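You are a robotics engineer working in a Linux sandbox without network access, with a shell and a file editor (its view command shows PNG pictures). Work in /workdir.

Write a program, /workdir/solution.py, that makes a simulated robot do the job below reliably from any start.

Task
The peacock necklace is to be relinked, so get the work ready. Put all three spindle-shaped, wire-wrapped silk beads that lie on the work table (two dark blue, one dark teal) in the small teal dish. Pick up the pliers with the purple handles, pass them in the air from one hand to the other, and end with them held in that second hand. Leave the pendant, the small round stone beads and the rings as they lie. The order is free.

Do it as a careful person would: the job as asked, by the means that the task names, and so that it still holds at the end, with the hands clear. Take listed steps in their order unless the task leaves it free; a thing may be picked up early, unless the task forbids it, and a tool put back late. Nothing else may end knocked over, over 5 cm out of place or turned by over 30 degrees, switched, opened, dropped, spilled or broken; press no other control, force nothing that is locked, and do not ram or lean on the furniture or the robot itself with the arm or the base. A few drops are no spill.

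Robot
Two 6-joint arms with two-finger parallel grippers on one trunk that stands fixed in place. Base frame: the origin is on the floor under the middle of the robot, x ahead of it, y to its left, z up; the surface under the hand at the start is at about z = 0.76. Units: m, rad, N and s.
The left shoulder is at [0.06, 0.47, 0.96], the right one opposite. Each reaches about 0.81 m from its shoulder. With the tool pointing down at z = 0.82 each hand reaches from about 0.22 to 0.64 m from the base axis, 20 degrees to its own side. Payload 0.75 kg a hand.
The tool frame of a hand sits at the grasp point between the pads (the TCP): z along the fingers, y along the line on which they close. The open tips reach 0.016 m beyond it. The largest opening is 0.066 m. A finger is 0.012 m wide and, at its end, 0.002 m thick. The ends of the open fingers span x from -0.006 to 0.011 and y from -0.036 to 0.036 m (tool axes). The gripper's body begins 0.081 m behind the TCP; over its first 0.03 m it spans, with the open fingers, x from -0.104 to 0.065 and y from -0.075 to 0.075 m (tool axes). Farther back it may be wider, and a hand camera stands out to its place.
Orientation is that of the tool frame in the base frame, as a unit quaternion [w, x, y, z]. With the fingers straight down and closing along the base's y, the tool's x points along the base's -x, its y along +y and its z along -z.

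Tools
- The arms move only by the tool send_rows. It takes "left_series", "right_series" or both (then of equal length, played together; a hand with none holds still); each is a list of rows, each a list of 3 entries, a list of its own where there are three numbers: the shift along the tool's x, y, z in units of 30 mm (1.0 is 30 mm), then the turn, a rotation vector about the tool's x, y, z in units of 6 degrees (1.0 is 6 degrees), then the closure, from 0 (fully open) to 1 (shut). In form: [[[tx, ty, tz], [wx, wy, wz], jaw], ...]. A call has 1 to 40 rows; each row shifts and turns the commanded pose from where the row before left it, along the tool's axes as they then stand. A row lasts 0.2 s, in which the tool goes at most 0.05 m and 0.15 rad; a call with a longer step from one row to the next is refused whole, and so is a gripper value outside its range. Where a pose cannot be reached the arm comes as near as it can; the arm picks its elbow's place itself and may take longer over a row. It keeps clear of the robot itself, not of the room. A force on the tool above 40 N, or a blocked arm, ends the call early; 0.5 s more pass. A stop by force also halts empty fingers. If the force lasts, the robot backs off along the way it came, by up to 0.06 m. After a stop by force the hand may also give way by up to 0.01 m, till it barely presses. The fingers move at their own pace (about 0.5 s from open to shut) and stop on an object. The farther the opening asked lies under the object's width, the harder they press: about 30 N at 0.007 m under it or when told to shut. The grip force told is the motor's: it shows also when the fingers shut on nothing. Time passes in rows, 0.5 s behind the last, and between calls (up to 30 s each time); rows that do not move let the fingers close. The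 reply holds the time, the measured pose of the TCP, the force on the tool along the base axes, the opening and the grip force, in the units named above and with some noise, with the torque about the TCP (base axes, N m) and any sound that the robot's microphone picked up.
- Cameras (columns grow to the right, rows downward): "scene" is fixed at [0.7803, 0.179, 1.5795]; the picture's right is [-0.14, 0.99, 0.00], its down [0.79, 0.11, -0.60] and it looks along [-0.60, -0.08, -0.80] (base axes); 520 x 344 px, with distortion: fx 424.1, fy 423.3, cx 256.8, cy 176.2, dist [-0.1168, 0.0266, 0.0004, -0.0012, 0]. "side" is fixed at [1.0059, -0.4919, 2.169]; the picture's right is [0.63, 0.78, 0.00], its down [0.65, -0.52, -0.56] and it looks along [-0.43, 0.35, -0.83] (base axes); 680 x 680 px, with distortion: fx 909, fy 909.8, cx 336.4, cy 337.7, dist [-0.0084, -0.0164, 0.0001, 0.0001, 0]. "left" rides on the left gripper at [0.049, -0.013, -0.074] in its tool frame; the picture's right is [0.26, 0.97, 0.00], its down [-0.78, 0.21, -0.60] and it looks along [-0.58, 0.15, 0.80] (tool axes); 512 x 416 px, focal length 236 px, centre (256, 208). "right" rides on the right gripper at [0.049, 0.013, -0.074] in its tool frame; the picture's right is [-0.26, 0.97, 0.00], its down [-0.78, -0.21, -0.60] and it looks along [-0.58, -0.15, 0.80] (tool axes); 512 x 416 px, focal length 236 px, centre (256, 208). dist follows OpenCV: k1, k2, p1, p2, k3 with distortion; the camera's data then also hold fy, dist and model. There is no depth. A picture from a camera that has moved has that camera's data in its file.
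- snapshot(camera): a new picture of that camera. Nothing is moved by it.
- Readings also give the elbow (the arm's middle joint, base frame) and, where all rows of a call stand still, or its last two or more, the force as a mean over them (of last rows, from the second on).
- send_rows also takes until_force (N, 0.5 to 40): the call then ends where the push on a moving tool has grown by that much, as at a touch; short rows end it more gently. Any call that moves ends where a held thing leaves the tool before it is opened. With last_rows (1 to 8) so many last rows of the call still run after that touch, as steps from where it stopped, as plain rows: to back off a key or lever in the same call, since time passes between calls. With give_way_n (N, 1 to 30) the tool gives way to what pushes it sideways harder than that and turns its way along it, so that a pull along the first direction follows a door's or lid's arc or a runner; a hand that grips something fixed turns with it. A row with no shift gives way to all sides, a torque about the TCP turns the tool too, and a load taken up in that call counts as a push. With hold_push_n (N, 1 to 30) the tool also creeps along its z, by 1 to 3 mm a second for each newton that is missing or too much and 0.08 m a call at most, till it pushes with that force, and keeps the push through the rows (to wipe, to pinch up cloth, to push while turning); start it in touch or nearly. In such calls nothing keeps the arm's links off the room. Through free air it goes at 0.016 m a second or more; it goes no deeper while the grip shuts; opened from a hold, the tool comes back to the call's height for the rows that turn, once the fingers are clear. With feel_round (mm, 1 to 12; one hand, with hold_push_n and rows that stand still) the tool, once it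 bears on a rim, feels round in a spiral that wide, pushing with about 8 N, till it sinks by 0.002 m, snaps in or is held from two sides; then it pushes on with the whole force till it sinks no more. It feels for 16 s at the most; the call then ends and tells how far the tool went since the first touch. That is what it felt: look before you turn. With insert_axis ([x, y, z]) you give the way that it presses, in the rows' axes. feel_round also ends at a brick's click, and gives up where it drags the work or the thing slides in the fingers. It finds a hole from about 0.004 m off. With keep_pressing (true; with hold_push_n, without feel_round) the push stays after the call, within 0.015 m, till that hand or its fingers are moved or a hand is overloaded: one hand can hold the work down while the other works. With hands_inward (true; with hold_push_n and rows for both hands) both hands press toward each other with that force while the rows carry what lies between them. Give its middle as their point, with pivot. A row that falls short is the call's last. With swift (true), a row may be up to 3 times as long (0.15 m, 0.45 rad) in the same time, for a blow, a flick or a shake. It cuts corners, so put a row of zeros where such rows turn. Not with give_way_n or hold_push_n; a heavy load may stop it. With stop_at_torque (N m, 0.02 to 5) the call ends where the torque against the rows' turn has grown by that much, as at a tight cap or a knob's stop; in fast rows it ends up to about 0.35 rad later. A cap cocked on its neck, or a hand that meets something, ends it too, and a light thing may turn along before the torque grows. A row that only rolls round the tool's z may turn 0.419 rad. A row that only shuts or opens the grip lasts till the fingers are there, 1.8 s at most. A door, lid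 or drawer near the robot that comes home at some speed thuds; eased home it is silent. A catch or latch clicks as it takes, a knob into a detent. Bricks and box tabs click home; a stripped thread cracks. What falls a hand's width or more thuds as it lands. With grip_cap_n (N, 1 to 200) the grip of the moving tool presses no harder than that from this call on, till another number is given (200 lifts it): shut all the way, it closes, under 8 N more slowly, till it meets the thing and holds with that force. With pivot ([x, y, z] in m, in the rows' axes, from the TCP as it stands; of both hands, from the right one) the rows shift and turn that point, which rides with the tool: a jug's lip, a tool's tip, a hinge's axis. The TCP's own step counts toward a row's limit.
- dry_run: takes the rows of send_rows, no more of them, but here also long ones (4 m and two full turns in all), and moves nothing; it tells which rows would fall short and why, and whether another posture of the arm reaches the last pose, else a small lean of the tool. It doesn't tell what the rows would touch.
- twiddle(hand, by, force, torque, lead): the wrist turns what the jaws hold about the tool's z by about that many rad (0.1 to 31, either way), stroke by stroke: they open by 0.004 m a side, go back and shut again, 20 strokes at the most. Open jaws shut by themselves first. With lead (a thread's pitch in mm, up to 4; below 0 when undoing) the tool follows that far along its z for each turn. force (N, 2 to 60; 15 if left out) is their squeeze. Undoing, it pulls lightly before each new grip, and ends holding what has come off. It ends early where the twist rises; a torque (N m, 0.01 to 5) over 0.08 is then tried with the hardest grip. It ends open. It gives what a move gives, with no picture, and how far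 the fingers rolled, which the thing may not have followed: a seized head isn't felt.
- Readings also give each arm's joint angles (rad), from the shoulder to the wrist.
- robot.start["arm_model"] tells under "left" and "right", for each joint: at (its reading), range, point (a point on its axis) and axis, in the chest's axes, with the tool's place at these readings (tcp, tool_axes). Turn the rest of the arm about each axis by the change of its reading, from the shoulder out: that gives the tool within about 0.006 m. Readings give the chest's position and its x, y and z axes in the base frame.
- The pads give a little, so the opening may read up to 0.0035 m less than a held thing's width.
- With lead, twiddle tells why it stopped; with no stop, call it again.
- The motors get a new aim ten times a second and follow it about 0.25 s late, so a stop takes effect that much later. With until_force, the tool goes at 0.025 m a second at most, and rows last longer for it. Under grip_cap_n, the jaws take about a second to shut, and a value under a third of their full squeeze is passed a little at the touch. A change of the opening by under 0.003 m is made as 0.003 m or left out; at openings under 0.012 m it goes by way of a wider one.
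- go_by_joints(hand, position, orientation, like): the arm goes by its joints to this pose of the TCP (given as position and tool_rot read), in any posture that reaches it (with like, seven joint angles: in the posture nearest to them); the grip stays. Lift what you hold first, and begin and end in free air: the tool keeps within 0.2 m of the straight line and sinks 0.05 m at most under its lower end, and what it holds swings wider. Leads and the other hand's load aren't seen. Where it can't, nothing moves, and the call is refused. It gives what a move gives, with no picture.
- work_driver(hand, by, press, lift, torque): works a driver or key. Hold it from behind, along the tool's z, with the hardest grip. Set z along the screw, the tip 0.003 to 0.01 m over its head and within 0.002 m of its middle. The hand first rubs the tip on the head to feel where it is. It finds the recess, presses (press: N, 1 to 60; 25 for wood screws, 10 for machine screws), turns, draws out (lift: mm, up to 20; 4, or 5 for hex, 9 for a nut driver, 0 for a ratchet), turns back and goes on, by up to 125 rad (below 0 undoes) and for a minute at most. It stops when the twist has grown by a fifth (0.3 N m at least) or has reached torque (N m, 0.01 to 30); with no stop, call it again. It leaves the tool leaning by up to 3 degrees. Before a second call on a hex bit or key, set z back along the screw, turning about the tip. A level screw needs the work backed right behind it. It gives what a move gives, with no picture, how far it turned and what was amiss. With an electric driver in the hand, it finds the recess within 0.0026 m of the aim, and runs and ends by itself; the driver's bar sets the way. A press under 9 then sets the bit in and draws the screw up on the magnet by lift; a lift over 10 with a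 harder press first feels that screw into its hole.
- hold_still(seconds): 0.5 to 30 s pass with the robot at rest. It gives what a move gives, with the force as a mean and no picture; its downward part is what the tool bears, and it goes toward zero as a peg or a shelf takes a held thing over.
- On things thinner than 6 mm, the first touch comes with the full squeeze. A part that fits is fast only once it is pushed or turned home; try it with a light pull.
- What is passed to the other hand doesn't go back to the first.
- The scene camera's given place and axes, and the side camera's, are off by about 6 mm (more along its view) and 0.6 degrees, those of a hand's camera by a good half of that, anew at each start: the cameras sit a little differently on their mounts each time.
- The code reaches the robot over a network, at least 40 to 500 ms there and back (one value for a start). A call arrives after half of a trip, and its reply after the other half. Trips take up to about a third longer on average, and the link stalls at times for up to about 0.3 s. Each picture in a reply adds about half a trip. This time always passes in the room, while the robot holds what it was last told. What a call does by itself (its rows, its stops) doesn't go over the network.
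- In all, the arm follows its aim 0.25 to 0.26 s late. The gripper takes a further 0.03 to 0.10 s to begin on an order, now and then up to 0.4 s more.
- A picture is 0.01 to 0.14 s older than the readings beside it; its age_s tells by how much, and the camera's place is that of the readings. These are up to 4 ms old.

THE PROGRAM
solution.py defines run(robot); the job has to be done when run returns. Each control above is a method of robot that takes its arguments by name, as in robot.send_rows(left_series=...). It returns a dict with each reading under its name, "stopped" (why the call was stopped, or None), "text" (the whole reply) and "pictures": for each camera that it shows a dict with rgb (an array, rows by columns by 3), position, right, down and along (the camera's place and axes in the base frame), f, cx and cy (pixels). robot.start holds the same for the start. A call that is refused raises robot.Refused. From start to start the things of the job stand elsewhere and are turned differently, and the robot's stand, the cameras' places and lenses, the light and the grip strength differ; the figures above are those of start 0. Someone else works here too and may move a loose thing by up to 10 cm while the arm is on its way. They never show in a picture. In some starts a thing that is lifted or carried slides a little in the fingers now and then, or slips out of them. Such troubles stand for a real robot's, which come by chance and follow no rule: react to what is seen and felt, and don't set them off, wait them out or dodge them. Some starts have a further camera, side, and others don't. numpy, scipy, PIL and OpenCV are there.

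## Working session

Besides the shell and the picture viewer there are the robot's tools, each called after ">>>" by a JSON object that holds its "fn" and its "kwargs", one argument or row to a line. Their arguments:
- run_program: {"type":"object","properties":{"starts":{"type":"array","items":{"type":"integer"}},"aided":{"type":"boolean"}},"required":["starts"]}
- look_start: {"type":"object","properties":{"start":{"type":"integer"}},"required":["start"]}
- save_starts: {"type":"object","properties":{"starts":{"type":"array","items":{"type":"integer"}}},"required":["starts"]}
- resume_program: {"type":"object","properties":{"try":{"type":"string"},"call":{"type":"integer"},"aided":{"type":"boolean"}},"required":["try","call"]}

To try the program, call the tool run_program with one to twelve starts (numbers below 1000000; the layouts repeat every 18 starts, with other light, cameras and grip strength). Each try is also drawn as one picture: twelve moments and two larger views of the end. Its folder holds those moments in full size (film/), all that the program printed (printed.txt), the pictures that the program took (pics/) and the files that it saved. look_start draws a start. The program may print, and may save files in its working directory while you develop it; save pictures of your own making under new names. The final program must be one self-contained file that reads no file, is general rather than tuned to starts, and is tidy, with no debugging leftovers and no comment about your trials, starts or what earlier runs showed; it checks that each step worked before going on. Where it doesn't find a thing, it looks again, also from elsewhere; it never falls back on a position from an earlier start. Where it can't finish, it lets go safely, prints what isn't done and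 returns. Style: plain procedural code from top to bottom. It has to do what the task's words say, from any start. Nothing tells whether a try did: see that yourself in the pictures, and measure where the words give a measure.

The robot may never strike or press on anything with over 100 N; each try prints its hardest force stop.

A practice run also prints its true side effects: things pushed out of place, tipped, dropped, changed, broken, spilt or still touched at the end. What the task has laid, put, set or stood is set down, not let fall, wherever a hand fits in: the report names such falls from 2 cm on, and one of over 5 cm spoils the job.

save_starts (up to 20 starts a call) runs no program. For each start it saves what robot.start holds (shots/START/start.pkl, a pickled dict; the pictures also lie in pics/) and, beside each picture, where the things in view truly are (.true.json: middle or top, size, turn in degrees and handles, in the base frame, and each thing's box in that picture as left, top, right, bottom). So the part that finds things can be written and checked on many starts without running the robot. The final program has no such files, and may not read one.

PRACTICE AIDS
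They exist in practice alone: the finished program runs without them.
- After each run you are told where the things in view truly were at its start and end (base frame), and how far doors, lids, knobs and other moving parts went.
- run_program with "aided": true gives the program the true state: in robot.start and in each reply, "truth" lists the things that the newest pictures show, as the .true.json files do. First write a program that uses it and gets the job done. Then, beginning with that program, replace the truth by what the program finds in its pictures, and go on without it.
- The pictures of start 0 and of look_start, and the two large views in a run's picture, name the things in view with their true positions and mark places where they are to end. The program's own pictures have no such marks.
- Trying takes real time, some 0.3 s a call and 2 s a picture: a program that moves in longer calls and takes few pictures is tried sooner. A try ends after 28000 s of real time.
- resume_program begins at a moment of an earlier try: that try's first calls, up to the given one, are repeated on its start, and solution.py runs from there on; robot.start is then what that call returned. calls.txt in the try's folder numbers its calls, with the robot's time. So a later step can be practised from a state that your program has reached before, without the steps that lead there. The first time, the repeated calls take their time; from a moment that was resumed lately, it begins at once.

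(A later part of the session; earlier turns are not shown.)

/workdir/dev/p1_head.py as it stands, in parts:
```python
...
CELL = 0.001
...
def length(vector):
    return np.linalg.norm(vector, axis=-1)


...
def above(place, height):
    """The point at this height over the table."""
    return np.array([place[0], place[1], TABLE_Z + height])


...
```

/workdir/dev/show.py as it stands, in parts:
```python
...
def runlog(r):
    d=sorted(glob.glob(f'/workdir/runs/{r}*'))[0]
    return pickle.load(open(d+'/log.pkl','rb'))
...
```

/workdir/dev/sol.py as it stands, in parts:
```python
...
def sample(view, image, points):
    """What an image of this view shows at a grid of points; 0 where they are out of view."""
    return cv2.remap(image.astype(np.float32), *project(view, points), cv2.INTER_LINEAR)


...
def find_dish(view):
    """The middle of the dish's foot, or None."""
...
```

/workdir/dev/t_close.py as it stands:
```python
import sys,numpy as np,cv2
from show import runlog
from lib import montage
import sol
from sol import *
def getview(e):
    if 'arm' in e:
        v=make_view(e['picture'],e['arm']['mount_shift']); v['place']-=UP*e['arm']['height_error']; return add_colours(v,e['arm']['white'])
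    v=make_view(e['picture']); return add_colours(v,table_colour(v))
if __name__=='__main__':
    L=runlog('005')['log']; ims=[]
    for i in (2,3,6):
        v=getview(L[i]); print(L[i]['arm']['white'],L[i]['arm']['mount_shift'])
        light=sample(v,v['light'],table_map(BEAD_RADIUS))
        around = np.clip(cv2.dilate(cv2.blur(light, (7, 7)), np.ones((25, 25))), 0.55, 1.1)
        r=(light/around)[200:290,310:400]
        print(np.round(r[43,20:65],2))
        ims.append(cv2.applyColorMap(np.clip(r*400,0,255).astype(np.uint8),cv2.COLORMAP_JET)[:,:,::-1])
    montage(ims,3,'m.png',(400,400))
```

```bash
cd /workdir/dev && cat p3_move.py
```

```text
# ---------------------------------------------------------------- the arms

def make_arm(start, name):
    """All that is known of one arm: its build, its camera, its readings and its present aim."""
    model, picture = start["arm_model"][name], start["pictures"][name]
    chest, chest_axes = np.array(start["chest position"]), np.array(start["chest axes"])
    joint_axes = np.array(model["axis"])[JOINTS] @ chest_axes
    joint_points = chest + np.array(model["point"])[JOINTS] @ chest_axes
    tool_axes = Rotation.from_matrix((np.array(model["tool_axes"]) @ chest_axes).T).as_matrix()
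    arm = {"name": name, "side": np.sign(joint_points[1, 1]), "shoulder": joint_points[1],
           "joint_axes": joint_axes / length(joint_axes)[:, None], "joint_points": joint_points,
           "model_joints": np.array(model["at"])[JOINTS], "model_axes": tool_axes,
           "model_place": chest + np.array(model["tcp"]) @ chest_axes + tool_axes @ TIP,
           "limits": np.array(model["range"])[JOINTS].T + [[0.06], [-0.06]],
           "height_error": 0.0, "opening": FULL_OPENING, "stopped": False,
           "white": table_colour(make_view(picture))}
    read(arm, start)
    arm["aim"] = arm["joints"]
    arm["mount_shift"] = find_mount_shift(picture, arm["place"], arm["axes"])
    return arm


def forward(arm, joints):
    """The hand's place and axes at these joint angles, and their Jacobian."""
    rotation, shift, axes, points = np.eye(3), -UP * arm["height_error"], [], []
    for axis, point, angle in zip(arm["joint_axes"], arm["joint_points"],
                                  joints - arm["model_joints"]):
        axes.append(rotation @ axis)
        points.append(rotation @ point + shift)
        rotation = rotation @ turn(axis * angle)
        shift = points[-1] - rotation @ point
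    place = rotation @ arm["model_place"] + shift
    jacobian = np.hstack([np.cross(axes, place - np.array(points)), axes]).T
    return place, rotation @ arm["model_axes"], jacobian


def inverse(arm, place, axes, joints):
    """The joint angles for a pose that lie nearest to the given ones."""
    for _ in range(80):
        now_place, now_axes, jacobian = forward(arm, joints)
        error = np.r_[place - now_place, turn_vector(axes @ now_axes.T)]
        if length(error) < 1e-4:
            return joints
        step = np.linalg.lstsq(jacobian, error, rcond=1e-3)[0]
        joints = joints + step * min(1, 0.3 / length(step))
    raise Setback(f"the {arm['name']} hand cannot reach {np.round(place, 3)}")


def within_reach(arm, place, axes):
    """The place nearest to this one that the hand can take with these axes."""
    wrist = place - axes[:, 2] * WRIST_TO_TIP - arm["shoulder"]
    return place - wrist * max(0, 1 - FULL_REACH / length(wrist))


def posture(arm, place, axes):
    """The joint angles for a pose, with the wrist bent downward and all within their limits."""
    joints = inverse(arm, place, axes, arm["model_joints"])
    if np.sin(joints[4]) < 0:
        joints = joints * [1, 1, 1, 1, -1, 1] + [0, 0, 0, np.pi, 0, np.pi]
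    return np.clip((joints + np.pi) % (2 * np.pi) - np.pi, *arm["limits"])


def lean_needed(arm, place):
    """How far the fingers lean outward to reach a place; lean and stretch grow together."""
    out, rise = apart(place, arm["shoulder"]), place[2] - arm["shoulder"][2]
    leans = np.radians(np.arange(90))
    reach = np.hypot(out - WRIST_TO_TIP * np.sin(leans), rise + WRIST_TO_TIP * np.cos(leans))
    allowed = np.interp(leans, [0, np.pi / 4], [EASY_REACH, FULL_REACH])
    return leans[reach <= allowed].min(initial=np.pi / 2)


def pointing_down(arm, place, heading=None):
    """Tool axes with the fingers as near to upright as the reach allows.

    heading is the way that the hand's camera faces, by default away from the shoulder.
    """
    outward = heading_of(place - arm["shoulder"])
    lean = turn(np.array([np.sin(outward), -np.cos(outward), 0]) * lean_needed(arm, place))
    return lean @ turn(UP * (outward if heading is None else heading)) @ np.diag([-1.0, 1, -1])


def read(arm, reply):
    name = arm["name"]
    arm["axes"] = Rotation.from_quat(np.roll(reply[name + "_tool_rot"], -1)).as_matrix()
    arm["place"] = reply[name + "_position"] + arm["axes"] @ TIP - UP * arm["height_error"]
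    arm["joints"] = inverse(arm, arm["place"], arm["axes"],
                            np.array(reply[name + "_joint angles"])[JOINTS])
    arm["width"] = reply[name + "_width"]


def send(robot, arm, aims, **options):
    """Lead an arm's aim through a list of joint angles, one row each."""
    closure = 1 - arm["opening"] / FULL_OPENING
    for first in range(0, len(aims), 40):
        part = [arm["aim"], *aims[first:first + 40]]
        poses = [forward(arm, aim)[:2] for aim in part]
        rows = []
        for (place, axes), (next_place, next_axes) in zip(poses, poses[1:]):
            shift = axes.T @ (next_place - next_axes @ TIP - place) + TIP
            rows.append([(shift / 0.03).tolist(),
                         (np.degrees(turn_vector(axes.T @ next_axes)) / 6).tolist(), closure])
        try:
            reply = robot.send_rows(**{arm["name"] + "_series": rows}, **options)
        except robot.Refused as refusal:
            raise Setback(f"a move was refused: {refusal}")
        arm["aim"] = part[-1]
        read(arm, reply)
        DBG["t"] = reply["time_s"]; DBG["n"] = DBG.get("n", 0) + 1  # DBG
        dbg("  #%d" % DBG["n"], arm["name"], len(rows), arm["place"], "lag", np.round((arm["joints"] - arm["aim"]) * 1000).astype(int), "F", reply[arm["name"] + "_wrist_force"], "w", reply["left_width"], reply["right_width"], reply[arm["name"] + "_grip_force"], *reply["text"].split("chest axes")[1].split("\n")[1:])  # DBG
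        if reply["stopped"]:
            arm.update(aim=arm["joints"], stopped=True)
            raise Setback(reply["stopped"])


def regain_aim(robot, arm):
    """A stop shifts the robot's aim. Find it again from the lags of a small swing up and back."""
    lags = []
    for swing in (-0.05, 0.05):
        send(robot, arm, [arm["aim"] + swing * share for share in (0.25, 0.5, 0.75, 1, 1)])
        lags.append(arm["joints"] - arm["aim"])
    arm["aim"] = arm["aim"] + (sum(lags) - LAG_UP - LAG_DOWN) / 2
    arm["stopped"] = False


def move(robot, arm, place, axes, speed=1.0):
    """Go straight to a pose, easing in and out, and aim ahead by what friction will hold back."""
    place = within_reach(arm, place, axes)
    start, goal = arm["joints"], posture(arm, place, axes)
    count = 2 + int(max(length(place - arm["place"]) / 0.022,
                        length(goal - start) / 0.075) / speed)
    joints, lag, aims = start, start - arm["aim"], []
    for share in (1 - np.cos(np.linspace(0, np.pi, count + 1)[1:])) / 2:
        next_axes = forward(arm, start + share * (goal - start))[1]
        next_place = within_reach(arm, arm["place"] + share * (place - arm["place"]), next_axes)
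        change = inverse(arm, next_place, next_axes, joints) - joints
        trailing = np.where(change > 0, np.minimum(lag, LAG_UP), np.maximum(lag, LAG_DOWN))
        lag += (trailing - lag) * np.minimum(abs(change) / 0.003, 0.8)
        joints = joints + change
        aims.append(joints - lag)
    send(robot, arm, aims + aims[-1:])
    dbg("     err", np.round((arm["place"] - place) * 1000, 1), np.round(np.degrees(turn_vector(arm["axes"] @ axes.T)), 1))  # DBG


def move_exactly(robot, arm, place, axes, speed=1.0):
    for _ in range(3):
        move(robot, arm, place, axes, speed)
        if length(arm["place"] - place) < 0.0025:
            break


def nudge(robot, arm, shift):
    """Shift the aim a little, whatever the hand does."""
    place, axes, _ = forward(arm, arm["aim"])
    send(robot, arm, [inverse(arm, place + shift, axes, arm["aim"])] * 2)


def set_fingers(robot, arm, opening, **options):
    arm["opening"] = opening
    send(robot, arm, [arm["aim"]] * 3, **options)


def tip_drop(axes, opening):
    """How far the lowest corner of the fingertips lies under the hand's place."""
    return abs(axes[2, 0]) * 0.005 + abs(axes[2, 1]) * (opening / 2 + 0.002)


def lower(robot, arm, height):
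    """Sink in small steps to a height over the table; True if a light touch ends it earlier."""
    held_back = 0.0
    while arm["place"][2] > TABLE_Z + height + 0.001:
        before = arm["place"][2]
        nudge(robot, arm, -UP * 0.0025)
        held_back = max(0.0, held_back + 0.002 - (before - arm["place"][2]))
        if held_back > 0.0028:
            nudge(robot, arm, UP * (held_back + 0.004))
            return True
    return False


def rise(robot, arm, height, speed=1.0):
    """Go straight up to at least this height over the table."""
    place = above(arm["place"], height)
    if place[2] > arm["place"][2] + 0.01:
        move(robot, arm, place, arm["axes"], speed)


def withdraw(robot, arm):
    """Draw a hand back along its fingers."""
    move(robot, arm, arm["place"] - arm["axes"][:, 2] * 0.09, arm["axes"], speed=0.6)


def park(robot, arm):
    """Take a hand up and out to its own side."""
    place = above([0.33, 0.42 * arm["side"]], 0.24)
    if length(arm["place"] - place) > 0.03:
        rise(robot, arm, 0.1)
        move(robot, arm, place, pointing_down(arm, place))


def look(robot, arm):
    """A new view from a hand's camera."""
    picture = robot.snapshot(camera=arm["name"])["pictures"][arm["name"]]
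    view = make_view(picture, arm["mount_shift"])
    view["place"] -= UP * arm["height_error"]
    DBG["log"].append({"t": DBG["t"], "cam": arm["name"], "picture": picture, "arm": dict(arm), "by": __import__("sys")._getframe(1).f_code.co_name}); dbg("look", len(DBG["log"]) - 1)  # DBG
    return add_colours(view, arm["white"])
```

```bash
cd /workdir/dev && cat p4_task.py; cat build.sh
```

```text
# ---------------------------------------------------------------- searching

def note_things(known, view):
    """Add what a view shows from well above to what is known; the newest sighting counts."""
    def steep(place):
        return apart(place, view["place"]) < 1.3 * (view["place"][2] - TABLE_Z)

    dish, pliers = find_dish(view), find_pliers(view)
    if dish is not None and steep(dish):
        known["dish"] = dish
    if pliers is not None and steep(pliers["place"]):
        known["pliers"] = pliers
    beads = [bead for bead in loose_beads(known, view) if steep(bead["place"])]
    known["beads"] = beads + [old for old in known["beads"]
                              if all(apart(old["place"], new["place"]) > 0.03 for new in beads)]
    known["beads"].sort(key=lambda bead: bead["doubt"])
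    dbg("known", known["dish"], known["pliers"] and (known["pliers"]["place"].round(3), known["pliers"]["doubt"].round(2)), [(b["place"][:2].round(3), b["doubt"].round(1)) for b in known["beads"]])  # DBG


def loose_beads(known, view):
    """The beads in a view, without those in the dish and without the pliers' dark jaws."""
    beads = find_beads(view)
    if known["dish"] is not None:
        beads = [bead for bead in beads if apart(bead["place"], known["dish"]) > DISH_RIM - 0.004]
    if known["pliers"] is not None:
        beads = [bead for bead in beads if apart(bead["place"], known["pliers"]["place"]) > 0.018]
    return beads


def fixed_views(robot):
    """New views from the cameras that are fixed in the room."""
    views = []
    for camera in ("scene", "side"):
        if camera in robot.start["pictures"]:
            picture = robot.snapshot(camera=camera)["pictures"][camera]
            view = make_view(picture)
            views.append(add_colours(view, table_colour(view)))
            DBG["log"].append({"t": DBG["t"], "cam": camera, "picture": picture, "by": "survey"})  # DBG
    return views


def survey(robot, known):
    """Forget where things were and find them anew with the fixed cameras."""
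    known.update(dish=None, pliers=None, beads=[], bare=np.zeros(MAP_X.shape, bool))
    for view in fixed_views(robot):
        note_things(known, view)
        known["bare"] |= sample(view, view["table"], table_map(0)) > 0.5


def search(robot, arms, known, satisfied):
    """Look with the fixed cameras, then with the hands from several places, until satisfied."""
    for arm in arms:
        park(robot, arm)
    survey(robot, known)
    for arm in arms:
        for x, y in ((0.27, 0.3), (0.25, 0.08), (0.33, 0.0), (0.42, 0.08), (0.42, 0.3)):
            if satisfied():
                break
            place = above([x, y * arm["side"]], 0.17)
            move(robot, arm, place, pointing_down(arm, place, 0.0))
            note_things(known, look(robot, arm))
        park(robot, arm)
    return satisfied()


def clear_spot(known, xs, ys):
    """The place within these bounds that has the most bare table around it."""
    room = ndimage.distance_transform_edt(ndimage.binary_closing(known["bare"], iterations=2)) * CELL
    grid = table_map(0)
    if known["dish"] is not None:
        room = np.minimum(room, apart(grid, known["dish"]) - DISH_RIM)
    inside = (MAP_X >= xs[0]) & (MAP_X <= xs[1]) & (MAP_Y >= ys[0]) & (MAP_Y <= ys[1])
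    return grid[inside][room[inside].argmax()]


# ---------------------------------------------------------------- gripping and letting go

def grip_from_table(robot, arm, place, axes, openings, widths, force):
    """Straddle a thing, feel for the table at each opening, and grip; widths is what it may measure."""
    arm["opening"] = openings[0]
    move_exactly(robot, arm, above(place, 0.021 + tip_drop(axes, openings[0])), axes)
    move(robot, arm, above(place, 0.008 + tip_drop(axes, openings[0])), axes, speed=0.3)
    for opening in openings:
        if opening != arm["opening"]:
            set_fingers(robot, arm, opening)
        if not lower(robot, arm, -0.018):
            raise Setback("the fingertips did not meet the table")
    felt = arm["place"][2] - tip_drop(arm["axes"], openings[-1]) - TABLE_Z
    set_fingers(robot, arm, 0.0, grip_cap_n=force)
    dbg("felt", felt, "width", arm["width"], "off", arm["axes"].T @ (place - arm["place"]))  # DBG
    check_hold(arm, widths)
    arm["height_error"] += felt
    arm["place"] -= UP * felt
    rise(robot, arm, 0.04, speed=0.3)
    check_hold(arm, widths)


def holds(arm):
    return arm["opening"] == 0 and arm["width"] > 0.002


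def check_hold(arm, widths):
    if not widths[0] < arm["width"] < widths[1]:
        raise Setback(f"the {arm['name']} hand has no proper hold (opening {arm['width']} m)")


def let_go(robot, arm):
    set_fingers(robot, arm, min(2 * arm["width"], FULL_OPENING))


def set_down(robot, arm, spot):
    """Lower what a hand holds onto the table and let go."""
    axes = pointing_down(arm, above(spot, 0.06))
    rise(robot, arm, 0.04)
    move(robot, arm, above(spot, max(0.04, arm["place"][2] - TABLE_Z - 0.04)), axes)
    move(robot, arm, above(spot, 0.015), axes, speed=0.4)
    lower(robot, arm, -0.005)
    let_go(robot, arm)


def recover(robot, arm, known):
    """After a setback: set down what a hand still holds, and leave it open and clear of the table."""
    for _ in range(3):
        try:
            set_fingers(robot, arm, arm["opening"])
            if holds(arm) and arm["place"][2] > TABLE_Z + 0.02:
                own_side = sorted([0.03 * arm["side"], 0.3 * arm["side"]])
                set_down(robot, arm, clear_spot(known, (0.3, 0.45), own_side))
            elif holds(arm):
                let_go(robot, arm)
            level = arm["axes"][2, 2] > -0.5
            if level or arm["place"][2] < TABLE_Z + 0.08:
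                withdraw(robot, arm)
            set_fingers(robot, arm, FULL_OPENING)
            if arm["stopped"]:
                regain_aim(robot, arm)
            if level:
                park(robot, arm)
            return
        except Setback as setback:
            print("While backing off:", setback)


# ---------------------------------------------------------------- the beads

def pick_up_bead(robot, arm, known, bead):
    """Close in on a bead, looking again at each stop, and lift it."""
    def facing(heading):
        easiest = -0.2 * arm["side"]
        return easiest + (heading - easiest + np.pi / 2) % np.pi - np.pi / 2

    rise(robot, arm, 0.08)
    arm["opening"] = FULL_OPENING
    heading = facing(bead["heading"])
    for height in (0.09, 0.032, 0.032, 0.032):
        axes = pointing_down(arm, above(bead["place"], height + 0.01), heading)
        move(robot, arm, above(bead["place"], height + tip_drop(axes, FULL_OPENING)), axes)
        view = look(robot, arm)
        note_things(known, view)
        seen = min(loose_beads(known, view), default=None,
                   key=lambda other: apart(other["place"], bead["place"]))
        if seen is None or apart(seen["place"], bead["place"]) > 0.045:
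            raise Setback("no bead lies where one was expected")
        dbg("bead", seen["place"], np.degrees(seen["heading"]), seen["doubt"], seen["f"])  # DBG
        known["beads"] = [other for other in known["beads"]
                          if apart(other["place"], seen["place"]) > 0.005]
        swing = (seen["heading"] - heading + np.pi / 2) % np.pi - np.pi / 2
        heading, bead = heading + swing, seen
        if height < 0.05 and apart(bead["place"], arm["place"]) < 0.012 and abs(swing) < 0.2:
            break
    else:
        raise Setback("the bead does not stay under the hand")
    axes = pointing_down(arm, above(bead["place"], 0.025), heading)
    grip_from_table(robot, arm, bead["place"], axes, (0.03, 0.018), BEAD_WIDTHS, BEAD_FORCE)


def lane_in_dish(known, heading):
    """The beads go side by side: the roomiest lane's offset from the middle, and if it is free."""
    along, across, _ = turn(UP * heading).T
    lanes = np.outer(np.linspace(-0.011, 0.011, 13), across)
    if not len(known["in_dish"]):
        return lanes[0], True
    spine = np.outer([-0.01, 0, 0.01], along)
    room = apart(lanes[:, None, None] + spine[:, None], known["in_dish"]).min(axis=(1, 2))
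    return lanes[room.argmax()], room.max() > BEAD_RADIUS


def lay_in_dish(robot, arms, arm, known):
    """Carry the held bead low to the dish and set it down there."""
    for _ in range(4):
        place = above(known["dish"], 0.04)
        if lean_needed(arm, place) > MOST_LEAN:
            set_down(robot, arm, clear_spot(known, (0.3, 0.4), (-0.05, 0.05)))
            raise Setback("the dish is out of this hand's reach; the bead lies ready for the other")
        # The lanes run the way that the hands lean, so that no finger leans over the rim.
        heading = np.average([heading_of(place - each["shoulder"]) for each in arms],
                             weights=[0.01 + lean_needed(each, place) for each in arms])
        move(robot, arm, place, pointing_down(arm, place, heading), speed=0.8)
        check_hold(arm, BEAD_WIDTHS)
        dish = find_dish(look(robot, arm))
        dbg("dish", dish)  # DBG
        if dish is None:
            for view in fixed_views(robot):
                note_things(known, view)
            continue
        known["dish"] = dish
        if apart(dish, place) < 0.025:
            break
    else:
        known["dish"] = None
        raise Setback("the dish is not where it was expected")
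    offset, free = lane_in_dish(known, heading)
    axes = pointing_down(arm, above(dish + offset, 0.03), heading)
    height = DISH_FLOOR + (0.001 if free else 0.006) + 0.008 * abs(axes[2, 0])
    dbg("spot", offset, free, height)  # DBG
    move_exactly(robot, arm, above(dish + offset, 0.032), axes)
    move(robot, arm, above(dish + offset, height + 0.004), axes, speed=0.3)
    lower(robot, arm, height)
    set_fingers(robot, arm, arm["width"] + 0.0065)
    known["count"] = min(known["count"] + 1, BEAD_COUNT)
    rise(robot, arm, 0.06, speed=0.5)


def count_in_dish(robot, arm, known):
    """Look into the dish: note which spots are taken, and check the count against their area."""
    place = above(known["dish"], 0.09)
    place[:2] += (arm["shoulder"] - place)[:2] * max(0, 1 - 0.64 / apart(place, arm["shoulder"]))
    arm["opening"] = FULL_OPENING
    move(robot, arm, place, pointing_down(arm, place))
    view = look(robot, arm)
    note_things(known, view)
    known["dish"] = find_dish(view)
    if known["dish"] is None:
        raise Setback("the dish is not where it was expected")
    offsets = CELL * np.moveaxis(np.mgrid[-35:36, -35:36, :1][..., 0], 0, -1)
    light = sample(view, view["light"], above(known["dish"], DISH_FLOOR + BEAD_RADIUS) + offsets)
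    light = cv2.morphologyEx(light, cv2.MORPH_OPEN, np.ones((3, 3)))
    inside = length(offsets) < 0.031
    wall = np.median(light[~inside & (length(offsets) < 0.035)])
    known["in_dish"] = offsets[inside & (light < 0.52 * wall)]
    sight = view["place"] - known["dish"]
    seen = len(known["in_dish"]) * CELL ** 2 * sight[2] / length(sight) / BEAD_AREA
    dbg("count", seen, sight[2] / length(sight))  # DBG
    if abs(seen - known["count"]) > 0.65:
        known["count"] = min(round(seen), known["lifted"], BEAD_COUNT)


def gather_beads(robot, arms, known):
    """Put the beads in the dish, until all are seen in it or no more are found."""
    def at_hand():
        return known["dish"] is not None and any(b["doubt"] < LITTLE_DOUBT for b in known["beads"])

    arm, other = arms
    searched = False
    for _ in range(16):
        try:
            if known["dish"] is None:
                if not search(robot, arms, known, lambda: known["dish"] is not None):
                    return
            if known["lifted"]:
                if lean_needed(arm, known["dish"]) > MOST_LEAN:
                    arm, other = other, arm
                park(robot, other)
                count_in_dish(robot, arm, known)
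            if known["count"] == BEAD_COUNT:
                return
            if not at_hand() and not (searched and known["beads"]):
                searched = not search(robot, arms, known, at_hand)
                if known["dish"] is None or not known["beads"]:
                    return
            bead = known["beads"].pop(0)
            arm, other = sorted(arms, key=lambda each: (
                4 * lean_needed(each, above(bead["place"], 0.025))
                + lean_needed(each, above(known["dish"], 0.04))
                + 0.1 * apart(bead["place"], each["shoulder"])))
            dbg("== bead", bead["place"], bead["doubt"], arm["name"])  # DBG
            park(robot, other)
            pick_up_bead(robot, arm, known, bead)
            known["lifted"] += 1
            searched = False
            lay_in_dish(robot, arms, arm, known)
        except Setback as setback:
            print("Beads:", setback)
            dbg("SETBACK", setback)  # DBG
            for each in arms:
                recover(robot, each, known)
            note_things(known, look(robot, arm))


# ---------------------------------------------------------------- the pliers

def pick_up_pliers(robot, arm, pliers):
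    """Take the pliers across both handles, just behind the joint, with the handles toward the camera."""
    place = above(along_pliers(pliers, 0.06), 0.11)
    move(robot, arm, place, pointing_down(arm, place, heading_of(-pliers["axes"][:, 0])))
    pliers = find_pliers(look(robot, arm))
    for _ in range(3):
        if pliers is None:
            break
        dbg("pliers", pliers["place"], pliers["doubt"], pliers["f"])  # DBG
        place, heading = along_pliers(pliers, FIRST_GRIP), heading_of(-pliers["axes"][:, 0])
        axes = pointing_down(arm, above(place, 0.045), heading)
        move(robot, arm, above(place, 0.036 + tip_drop(axes, FULL_OPENING)), axes)
        pliers = fit_pliers(look(robot, arm), dict(pliers, place=above(pliers["place"], 0.0045)),
                            [0.01, 0.01, 0.004, 0.04, 0.04, 0.15])
        if pliers is not None and apart(along_pliers(pliers, FIRST_GRIP), arm["place"]) < 0.012:
            dbg("pliers", pliers["place"], pliers["doubt"], pliers["f"])  # DBG
            place, heading = along_pliers(pliers, FIRST_GRIP), heading_of(-pliers["axes"][:, 0])
            axes = pointing_down(arm, above(place, 0.025), heading)
            grip_from_table(robot, arm, place, axes, (0.06,), PLIERS_WIDTHS, PLIERS_FORCE)
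            see_held_pliers(robot, arm, FIRST_GRIP)
            return
    raise Setback("the pliers are not where they were expected")


def see_held_pliers(robot, arm, grip):
    """How the pliers lie in a hand that took them this far behind the pivot; they may have swung."""
    swings = [arm["axes"] @ turn([0, angle, 0]) for angle in (0, -0.5, 0.5, -1, 1)]
    guesses = [{"place": arm["place"] - arm["axes"][:, 2] * 0.006 - axes[:, 0] * grip, "axes": axes,
                "squeeze": PLIERS_SHUT} for axes in swings]
    pliers = best_fit(look(robot, arm), guesses, [0.01, 0.005, 0.01, 0.05, 0.3, 0.1])
    if pliers is None:
        raise Setback(f"the {arm['name']} hand's camera does not show the pliers in it")
    dbg("held", np.round(1000 * arm["axes"].T @ (along_pliers(pliers, grip) - arm["place"]), 1), np.degrees(turn_vector(arm["axes"].T @ pliers["axes"])).round(), pliers["doubt"].round(2), pliers["f"][:3].round(2), arm["width"])  # DBG
    return pliers


def hold_out_pliers(robot, giver, spot):
    """Point the giving hand at the other side, with the handles hanging down over a spot."""
    across = np.array([0, -giver["side"], 0.0])
    place = above(spot, 0.08) - across * 0.06
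    move(robot, giver, place, pointing_down(giver, place), speed=0.8)
    move(robot, giver, above(spot, 0.17), np.array([-UP, np.cross(across, -UP), across]).T, speed=0.8)
    check_hold(giver, PLIERS_WIDTHS)


def take_pliers(robot, giver, taker):
    """Bring the taking hand, face to face with the other, around the handles and shut it."""
    pliers = see_held_pliers(robot, giver, FIRST_GRIP)
    if (along_pliers(pliers, SECOND_GRIP) - giver["place"]) @ giver["axes"][:, 0] < 0.022:
        raise Setback("the pliers have slid too far for the other hand to take them")
    axes = giver["axes"] * [1, -1, -1]
    for gap in (0.14, 0.08):
        move(robot, taker, along_pliers(pliers, SECOND_GRIP) - axes[:, 2] * gap, axes)
    # The two arms' readings can differ by centimetres, so the taking hand goes by its own camera.
    guesses = [dict(pliers, place=pliers["place"] + axes @ [x, y, 0])
               for x in (-0.02, 0, 0.02) for y in (-0.05, -0.025, 0, 0.025, 0.05)]
    for _ in range(8):
        pliers = best_fit(look(robot, taker), guesses, [0.02, 0.02, 0.02, 0.06, 0.2, 0.12])
        if pliers is None:
            raise Setback("the taking hand does not see the pliers")
        guesses, grip = [pliers], along_pliers(pliers, SECOND_GRIP)
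        along, aside, ahead = (grip - taker["place"]) @ taker["axes"]
        dbg("take", np.round(1000 * np.array([along, aside, ahead]), 1), np.degrees(turn_vector(taker["axes"].T @ (pliers["axes"] * [1, -1, -1]))).round(), pliers["doubt"].round(2), pliers["f"][:3].round(2))  # DBG
        centred = abs(along) < 0.008 and abs(aside) < 0.005
        if centred and ahead < -0.011:
            set_fingers(robot, taker, 0.0, grip_cap_n=PLIERS_FORCE)
            check_hold(taker, PLIERS_WIDTHS)
            return
        axes = turn(np.cross(axes[:, 1], -pliers["axes"][:, 1])) @ axes
        move_exactly(robot, taker, grip + axes[:, 2] * (0.016 if centred else -0.025), axes, 0.5)
    raise Setback("the taking hand does not get around the handles")


def pass_pliers(robot, arms, known):
    """Pick up the pliers and pass them on; tells whether the second hand holds them."""
    giver, taker = known["roles"] or arms
    try:
        if not search(robot, arms, known, lambda: known["pliers"] is not None):
            raise Setback("they are not to be seen")
        place = along_pliers(known["pliers"], FIRST_GRIP)
        if not known["roles"] or lean_needed(giver, place) > MOST_LEAN:
            giver, taker = sorted(arms, key=lambda arm: apart(place, arm["shoulder"]))
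        spot = clear_spot(known, (0.37, 0.43), sorted([-0.03 * giver["side"], 0.16 * giver["side"]]))
        dbg("== pliers", giver["name"], spot)  # DBG
        pick_up_pliers(robot, giver, known["pliers"])
        known["roles"] = giver, taker
        hold_out_pliers(robot, giver, spot)
        take_pliers(robot, giver, taker)
        set_fingers(robot, giver, FULL_OPENING)
        withdraw(robot, giver)
        park(robot, giver)
        set_fingers(robot, taker, 0.0)
        check_hold(taker, PLIERS_WIDTHS)
        see_held_pliers(robot, taker, SECOND_GRIP)
        return True
    except Setback as setback:
        print("Pliers:", setback)
        dbg("SETBACK", setback)  # DBG
        if holds(giver):
            taker["opening"] = FULL_OPENING
        for arm in sorted(arms, key=holds):
            recover(robot, arm, known)
        return False


def run(robot):
    arms = [make_arm(robot.start, name) for name in ("left", "right")]
    known = {"in_dish": np.zeros((0, 3)), "lifted": 0, "count": 0, "roles": None}
    survey(robot, known)
    passed = False
    for _ in range(6):
        gather_beads(robot, arms, known)
        passed = pass_pliers(robot, arms, known)
        if passed:
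            break
    if known["count"] < BEAD_COUNT:
        print(f"Not done: only {known['count']} of the {BEAD_COUNT} beads were seen in the dish.")
    if not passed:
        print("Not done: the pliers are not held in the second hand.")
    if passed and known["count"] == BEAD_COUNT:
        print("Done: the beads are in the dish and the second hand holds the pliers.")
_run = run  # DBG
def run(robot):  # DBG
    np.set_printoptions(suppress=True, linewidth=200, legacy="1.25")  # DBG
    try: _run(robot)  # DBG
    finally: pickle.dump({"start": robot.start, "log": DBG["log"]}, open("log.pkl", "wb"))  # DBG
#!/bin/bash
cd /workdir/dev
if [ "$1" = clean ]; then cat p1_head.py p2_see.py p3_move.py p4_task.py | grep -v '# DBG$' > ../solution.py
else cat p1_head.py p2_see.py p3_move.py p4_task.py > ../solution.py; fi
cat p1_head.py p2_see.py p3_move.py p4_task.py > sol.py
python3 -c "import ast;ast.parse(open('/workdir/solution.py').read())"; wc -l ../solution.py
```

```bash
cd /workdir/dev && cat t_dish.py t_count.py digest.py brief.sh; python3 t_dish.py 011_start204 011_start205
```

```text
import sys,glob,os
from t_close import *
ims=[];lab=[]
for pat in sys.argv[1:]:
  for d in sorted(glob.glob(f'/workdir/runs/{pat}*')):
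    r=os.path.basename(d); L=runlog(r)['log']
    for i,e in enumerate(L):
        if e['by']=='count_in_dish':
            v=getview(e); c=find_dish(v)
            if c is None: print(r,i,'no dish'); continue
            off=0.0005*np.moveaxis(np.mgrid[-90:90,-90:90,:1][...,0],0,-1)
            ims.append(sample(v,v['rgb']*150/e['arm']['white'].mean(),above(c,0.01)+off).clip(0,255).astype(np.uint8)); lab.append(r.replace('_start','s')+f':{i}')
montage(ims,9,'m.png',None,lab)
import sys,glob,os
from t_close import *
np.set_printoptions(legacy='1.25')
for pat in sys.argv[1:]:
  for d in sorted(glob.glob(f'/workdir/runs/{pat}*')):
    r=os.path.basename(d); L=runlog(r)['log']; out=[]
    for i,e in enumerate(L):
        if e['by']=='count_in_dish':
            v=getview(e); c=find_dish(v)
            if c is None: continue
            offsets = CELL * np.moveaxis(np.mgrid[-32:33, -32:33, :1][..., 0], 0, -1)
            rel=sample(v,v['rgb']/e['arm']['white'],above(c,0.012)+offsets)
            inside=length(offsets)<0.031
            sight = v["place"] - c; k=CELL**2*sight[2]/length(sight)/(np.pi/2*BEAD_LENGTH*BEAD_RADIUS)
            g=cv2.morphologyEx(rel[...,1],cv2.MORPH_OPEN,np.ones((3,3)))
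            bg=cv2.morphologyEx(g,cv2.MORPH_CLOSE,cv2.getStructuringElement(cv2.MORPH_ELLIPSE,(35,35)))
            ref=np.median(g[~inside&(length(offsets)<0.035)])
            res=[np.sum(inside&(g<t*ref))*k for t in (0.4,0.5)]+[np.sum(inside&(g<t*bg))*k for t in (0.35,0.45)]
            out.append(np.round(res,1))
    print(r,*out)
import sys,glob,re,os,numpy as np
for pat in sys.argv[1:]:
  for d in sorted(glob.glob(f'/workdir/runs/{pat}*')):
    T=open(d+'/debug.txt').read().splitlines()
    nums=lambda s:[float(x) for x in re.findall(r'-?\d+\.?\d*',s)]
    F=[np.linalg.norm(nums(re.search(r'F \[(.*?)\]',l).group(1))) for l in T if ' F [' in l]
    doubts=[nums(l)[5] for l in T if re.match(r'\d+ bead ',l)]
    cnt=[round(nums(l)[1],1) for l in T if ' count ' in l]
    felt=[round(nums(l)[1]*1000) for l in T if ' felt ' in l]
    wid=[round(nums(l)[2]*1000) for l in T if ' felt ' in l]
    off=[round(nums(l)[4]*1000) for l in T if ' felt ' in l]
    f=lambda l:'%d,%d,%d/%d'%tuple(round(nums(l)[k]) for k in (1,2,3,5))
    hs=[('h' if ' held ' in l else 't')+f(l) for l in T if re.match(r'\d+ (held|take) ',l)]
    pd=max([nums(l)[7] for l in T if re.match(r'\d+ (held|take) ',l)],default=0)
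    print(os.path.basename(d),'F%.0f'%max(F),'dbt%.1f'%max(doubts,default=0),'cnt',*cnt,'felt',*felt,'w',*wid,'off',*off,'|',*hs,'pd',pd)
    for l in T:
        if 'SETBACK' in l or re.search('thud|sound|heard|click',l): print('     ',l[:20],'..',l[-170:] if len(l)>190 else l[20:])
#!/bin/bash
for d in /workdir/runs/$1*; do echo "=== $d"; grep -E "$2" $d/debug.txt | cut -c1-${3:-170}; done
```

View /workdir/dev/m.png

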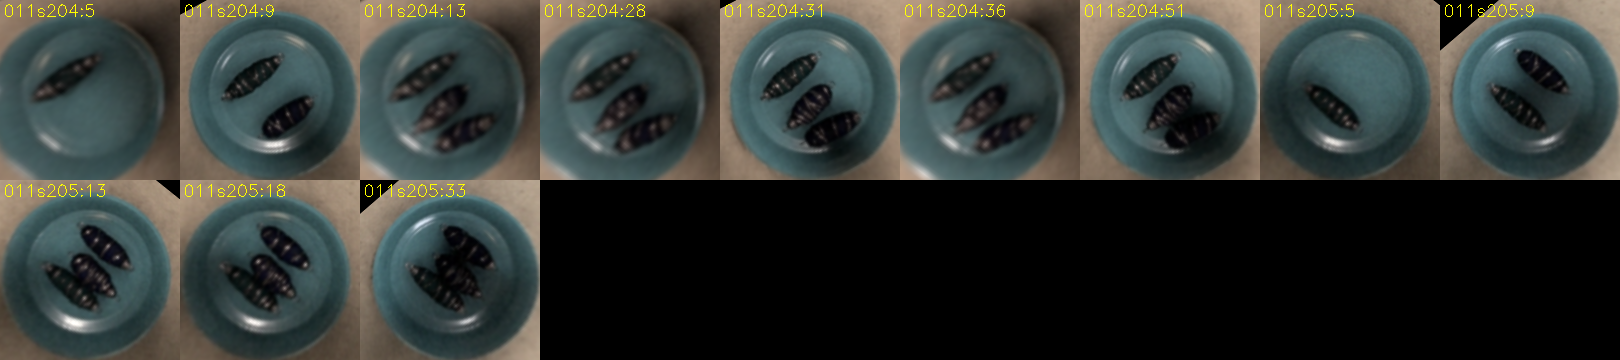

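```bash
cd /workdir/dev && ./brief.sh 011_start205 'count|SETBACK|== |felt|spot|bead |look' 200 | tail -70; cat show.py; python3 show.py 011_start205:18,33 011_start204:31,51
```

```text
=== /workdir/runs/011_start205
0 == bead [0.5207 0.205  0.7655] 0.5848 left
13 look 2
13 bead [0.5329 0.2005 0.7655] 45.1078 0.8849 [31.5091 10.5841  0.9913  1.      0.2034  0.0346  0.2938]
17 look 3
17 bead [0.5331 0.2045 0.7655] 46.2674 0.3274 [28.3914 11.129   0.99    0.9992  0.1702  0.0351  0.4408]
32 felt 0.0023 width 0.0091 off [ 0.     -0.0032 -0.0031]
38 look 4
38 spot [ 0.0084 -0.0071 -0.    ] True 0.0081
52 look 5
52 count 0.8306 0.9543
52 == bead [ 0.3189 -0.124   0.7655] 0.6982 right
63 look 6
63 bead [ 0.33   -0.1227  0.7655] 72.2982 2.6072 [27.7546 16.205   0.9626  0.9222  0.0944 -0.0002  0.2979]
67 look 7
67 bead [ 0.3327 -0.1223  0.7655] 78.4593 0.6254 [30.4447 11.4083  0.9874  0.9676  0.0939  0.0289  0.4234]
84 felt 0.0004 width 0.0093 off [-0.0015 -0.0009 -0.0049]
92 look 8
92 spot [-0.0084  0.0071  0.    ] True 0.0094
103 look 9
103 count 2.1402 0.9411
103 == bead [0.3763 0.1241 0.7655] 0.7921 left
114 look 10
114 bead [0.3853 0.1197 0.7655] 136.8396 2.2936 [22.7983 12.6444  0.974   0.9871  0.2197  0.0459  0.3325]
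118 look 11
118 bead [0.3873 0.1217 0.7655] 141.7401 0.7645 [28.0486 12.4393  0.9905  1.      0.2     0.0407  0.4276]
135 felt 0.0001 width 0.0096 off [-0.0048 -0.0007 -0.0053]
143 look 12
143 spot [-0.  0.  0.] False 0.013
160 look 13
160 count 2.5834 0.9608
166 == pliers left [0.375 0.159 0.76 ]
175 look 16
177 look 17
177 SETBACK the pliers are not where they were expected
190 look 18
190 count 2.3271 0.9505
203 look 21
209 look 22
213 look 23
216 look 24
222 look 25
230 look 26
235 look 27
238 look 28
241 look 29
246 look 30
250 == bead [ 0.6144 -0.3196  0.7655] 3.2589 right
256 look 31
256 SETBACK no bead lies where one was expected
263 look 32
269 look 33
269 count 3.0511 0.9351
278 == pliers left [0.429 0.159 0.76 ]
289 look 36
292 look 37
302 felt 0.0005 width 0.0335 off [ 0.0001  0.0019 -0.0027]
305 look 38
327 look 39
340 look 40
343 look 41
346 look 42
364 look 43
import sys,pickle,glob,numpy as np
from lib import montage
def runlog(r):
    d=sorted(glob.glob(f'/workdir/runs/{r}*'))[0]
    return pickle.load(open(d+'/log.pkl','rb'))
if __name__=='__main__':
    ims=[];lab=[]
    for a in sys.argv[1:]:
        r,ids=a.split(':'); L=runlog(r)['log']
        for i in ids.split(','):
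            e=L[int(i)]; ims.append(np.asarray(e['picture']['rgb'],np.uint8)); lab.append(f"{r}:{i} {e['cam']} {e['by']}")
    montage(ims,min(3,len(ims)),'m.png',(512,416),lab)
```

View /workdir/dev/m.png

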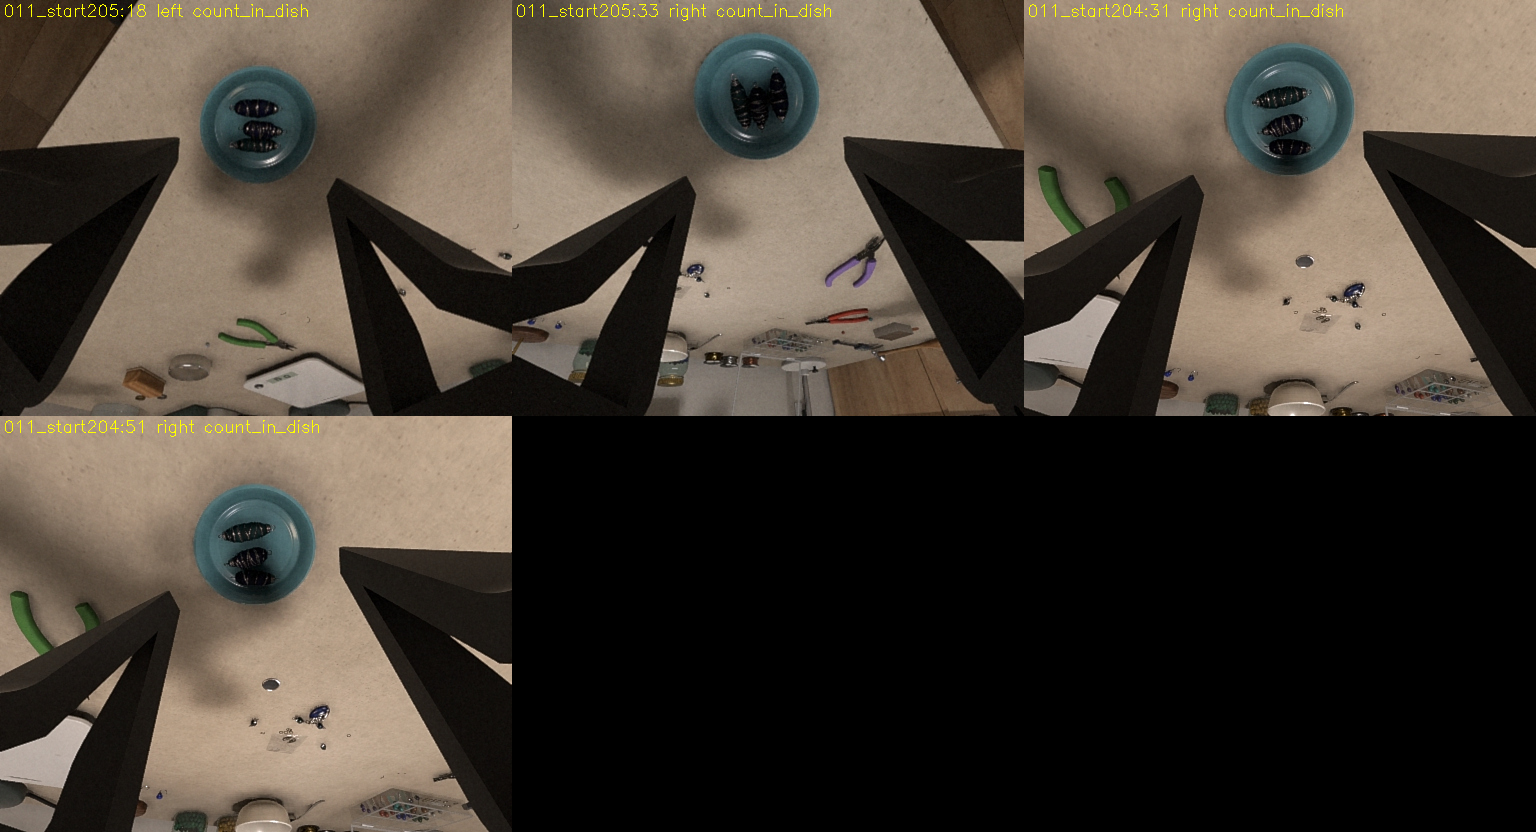

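```bash
cd /workdir/dev && cat > t_count.py <<'EOF'
import sys,glob,os
from t_close import *
np.set_printoptions(legacy='1.25')
allr={1:[],2:[],3:[]}
for pat in sys.argv[1:]:
  for d in sorted(glob.glob(f'/workdir/runs/{pat}*')):
    r=os.path.basename(d); L=runlog(r)['log']; out=[]; n=0
    for i,e in enumerate(L):
        if e['by']=='lay_in_dish' and L[i+1]['by']=='count_in_dish': n+=1
        if e['by']=='count_in_dish':
            v=getview(e); c=find_dish(v)
            if c is None or n==0: continue
            offsets = CELL * np.moveaxis(np.mgrid[-35:36, -35:36, :1][..., 0], 0, -1)
            rel=sample(v,v['rgb']/e['arm']['white'],above(c,0.0125)+offsets)
            inside=length(offsets)<0.031
            sight = v["place"] - c; k=CELL**2*sight[2]/length(sight)/0.00027
            ring=~inside&(length(offsets)<0.035)
            g=cv2.morphologyEx(rel.mean(2),cv2.MORPH_OPEN,np.ones((3,3)))
            res=[np.sum(inside&(g<0.52*np.median(g[ring])))*k]
            t=rel[...,1]-rel[...,0]
            for th in (0.2,0.3,0.4,0.5):
                res.append(np.sum(inside&(t<th*np.median(t[ring])))*k)
            t=np.log((rel[...,1]+0.06)/(rel[...,0]+0.06))
            for th in (0.4,0.5,0.6):
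                res.append(np.sum(inside&(t<th*np.median(t[ring])))*k)
            allr[min(n,3)].append(res)
for n in allr:
    a=np.array(allr[n]); print(n,len(a)); m=np.median(a,0)
    print(' med',m.round(2)); print(' min',(a.min(0)/m*n).round(2)); print(' max',(a.max(0)/m*n).round(2)); print(' sd ',(a.std(0)/m*n).round(2))
EOF
python3 t_count.py 008 009 010 011
```

```text
Traceback (most recent call last):
  File "/workdir/dev/t_count.py", line 7, in <module>
    r=os.path.basename(d); L=runlog(r)['log']; out=[]; n=0
                             ~~~~~~^^^
  File "/workdir/dev/show.py", line 5, in runlog
    return pickle.load(open(d+'/log.pkl','rb'))
                       ~~~~^^^^^^^^^^^^^^^^^^^
FileNotFoundError: [Errno 2] No such file or directory: '/workdir/runs/008_start1/log.pkl'
```

```bash
cd /workdir/dev && ls ../runs; python3 t_count.py 009 010 011
```

```text
002_start0
003_start1
003_start11
003_start3
003_start7
005_start1
006_start1
007_start0
007_start2
007_start3
007_start4
007_start5
007_start6
008_start1
009_start10
009_start11
009_start4
009_start7
009_start8
009_start9
010_start12
010_start13
010_start14
010_start15
010_start16
010_start17
011_start12
011_start200
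011_start201
011_start202
011_start203
011_start204
011_start205
011_start206
1 20
 med [0.94 0.5  0.81 0.95 1.13 0.75 1.01 1.43]
 min [0.67 0.44 0.65 0.78 0.82 0.42 0.41 0.43]
 max [1.38 1.82 1.78 1.89 1.87 2.61 2.91 2.81]
 sd  [0.13 0.46 0.24 0.23 0.23 0.47 0.49 0.51]
2 21
 med [1.96 1.16 1.58 1.91 2.41 1.44 1.86 2.42]
 min [1.61 1.6  1.6  1.64 1.48 1.64 1.78 1.69]
 max [2.46 4.03 3.76 3.68 3.4  4.56 4.18 3.81]
 sd  [0.22 0.57 0.44 0.42 0.43 0.58 0.48 0.46]
3 31
 med [2.94 2.09 2.58 2.94 3.24 2.22 2.66 3.21]
 min [2.06 2.25 2.38 2.48 2.53 2.11 1.97 1.84]
 max [3.65 3.81 3.5  3.59 3.95 3.56 3.71 3.96]
 sd  [0.37 0.35 0.3  0.29 0.35 0.34 0.38 0.52]
```

```bash
cd /workdir/dev && python3 t_dish.py 009 010 011
```

```text
(no output)
```

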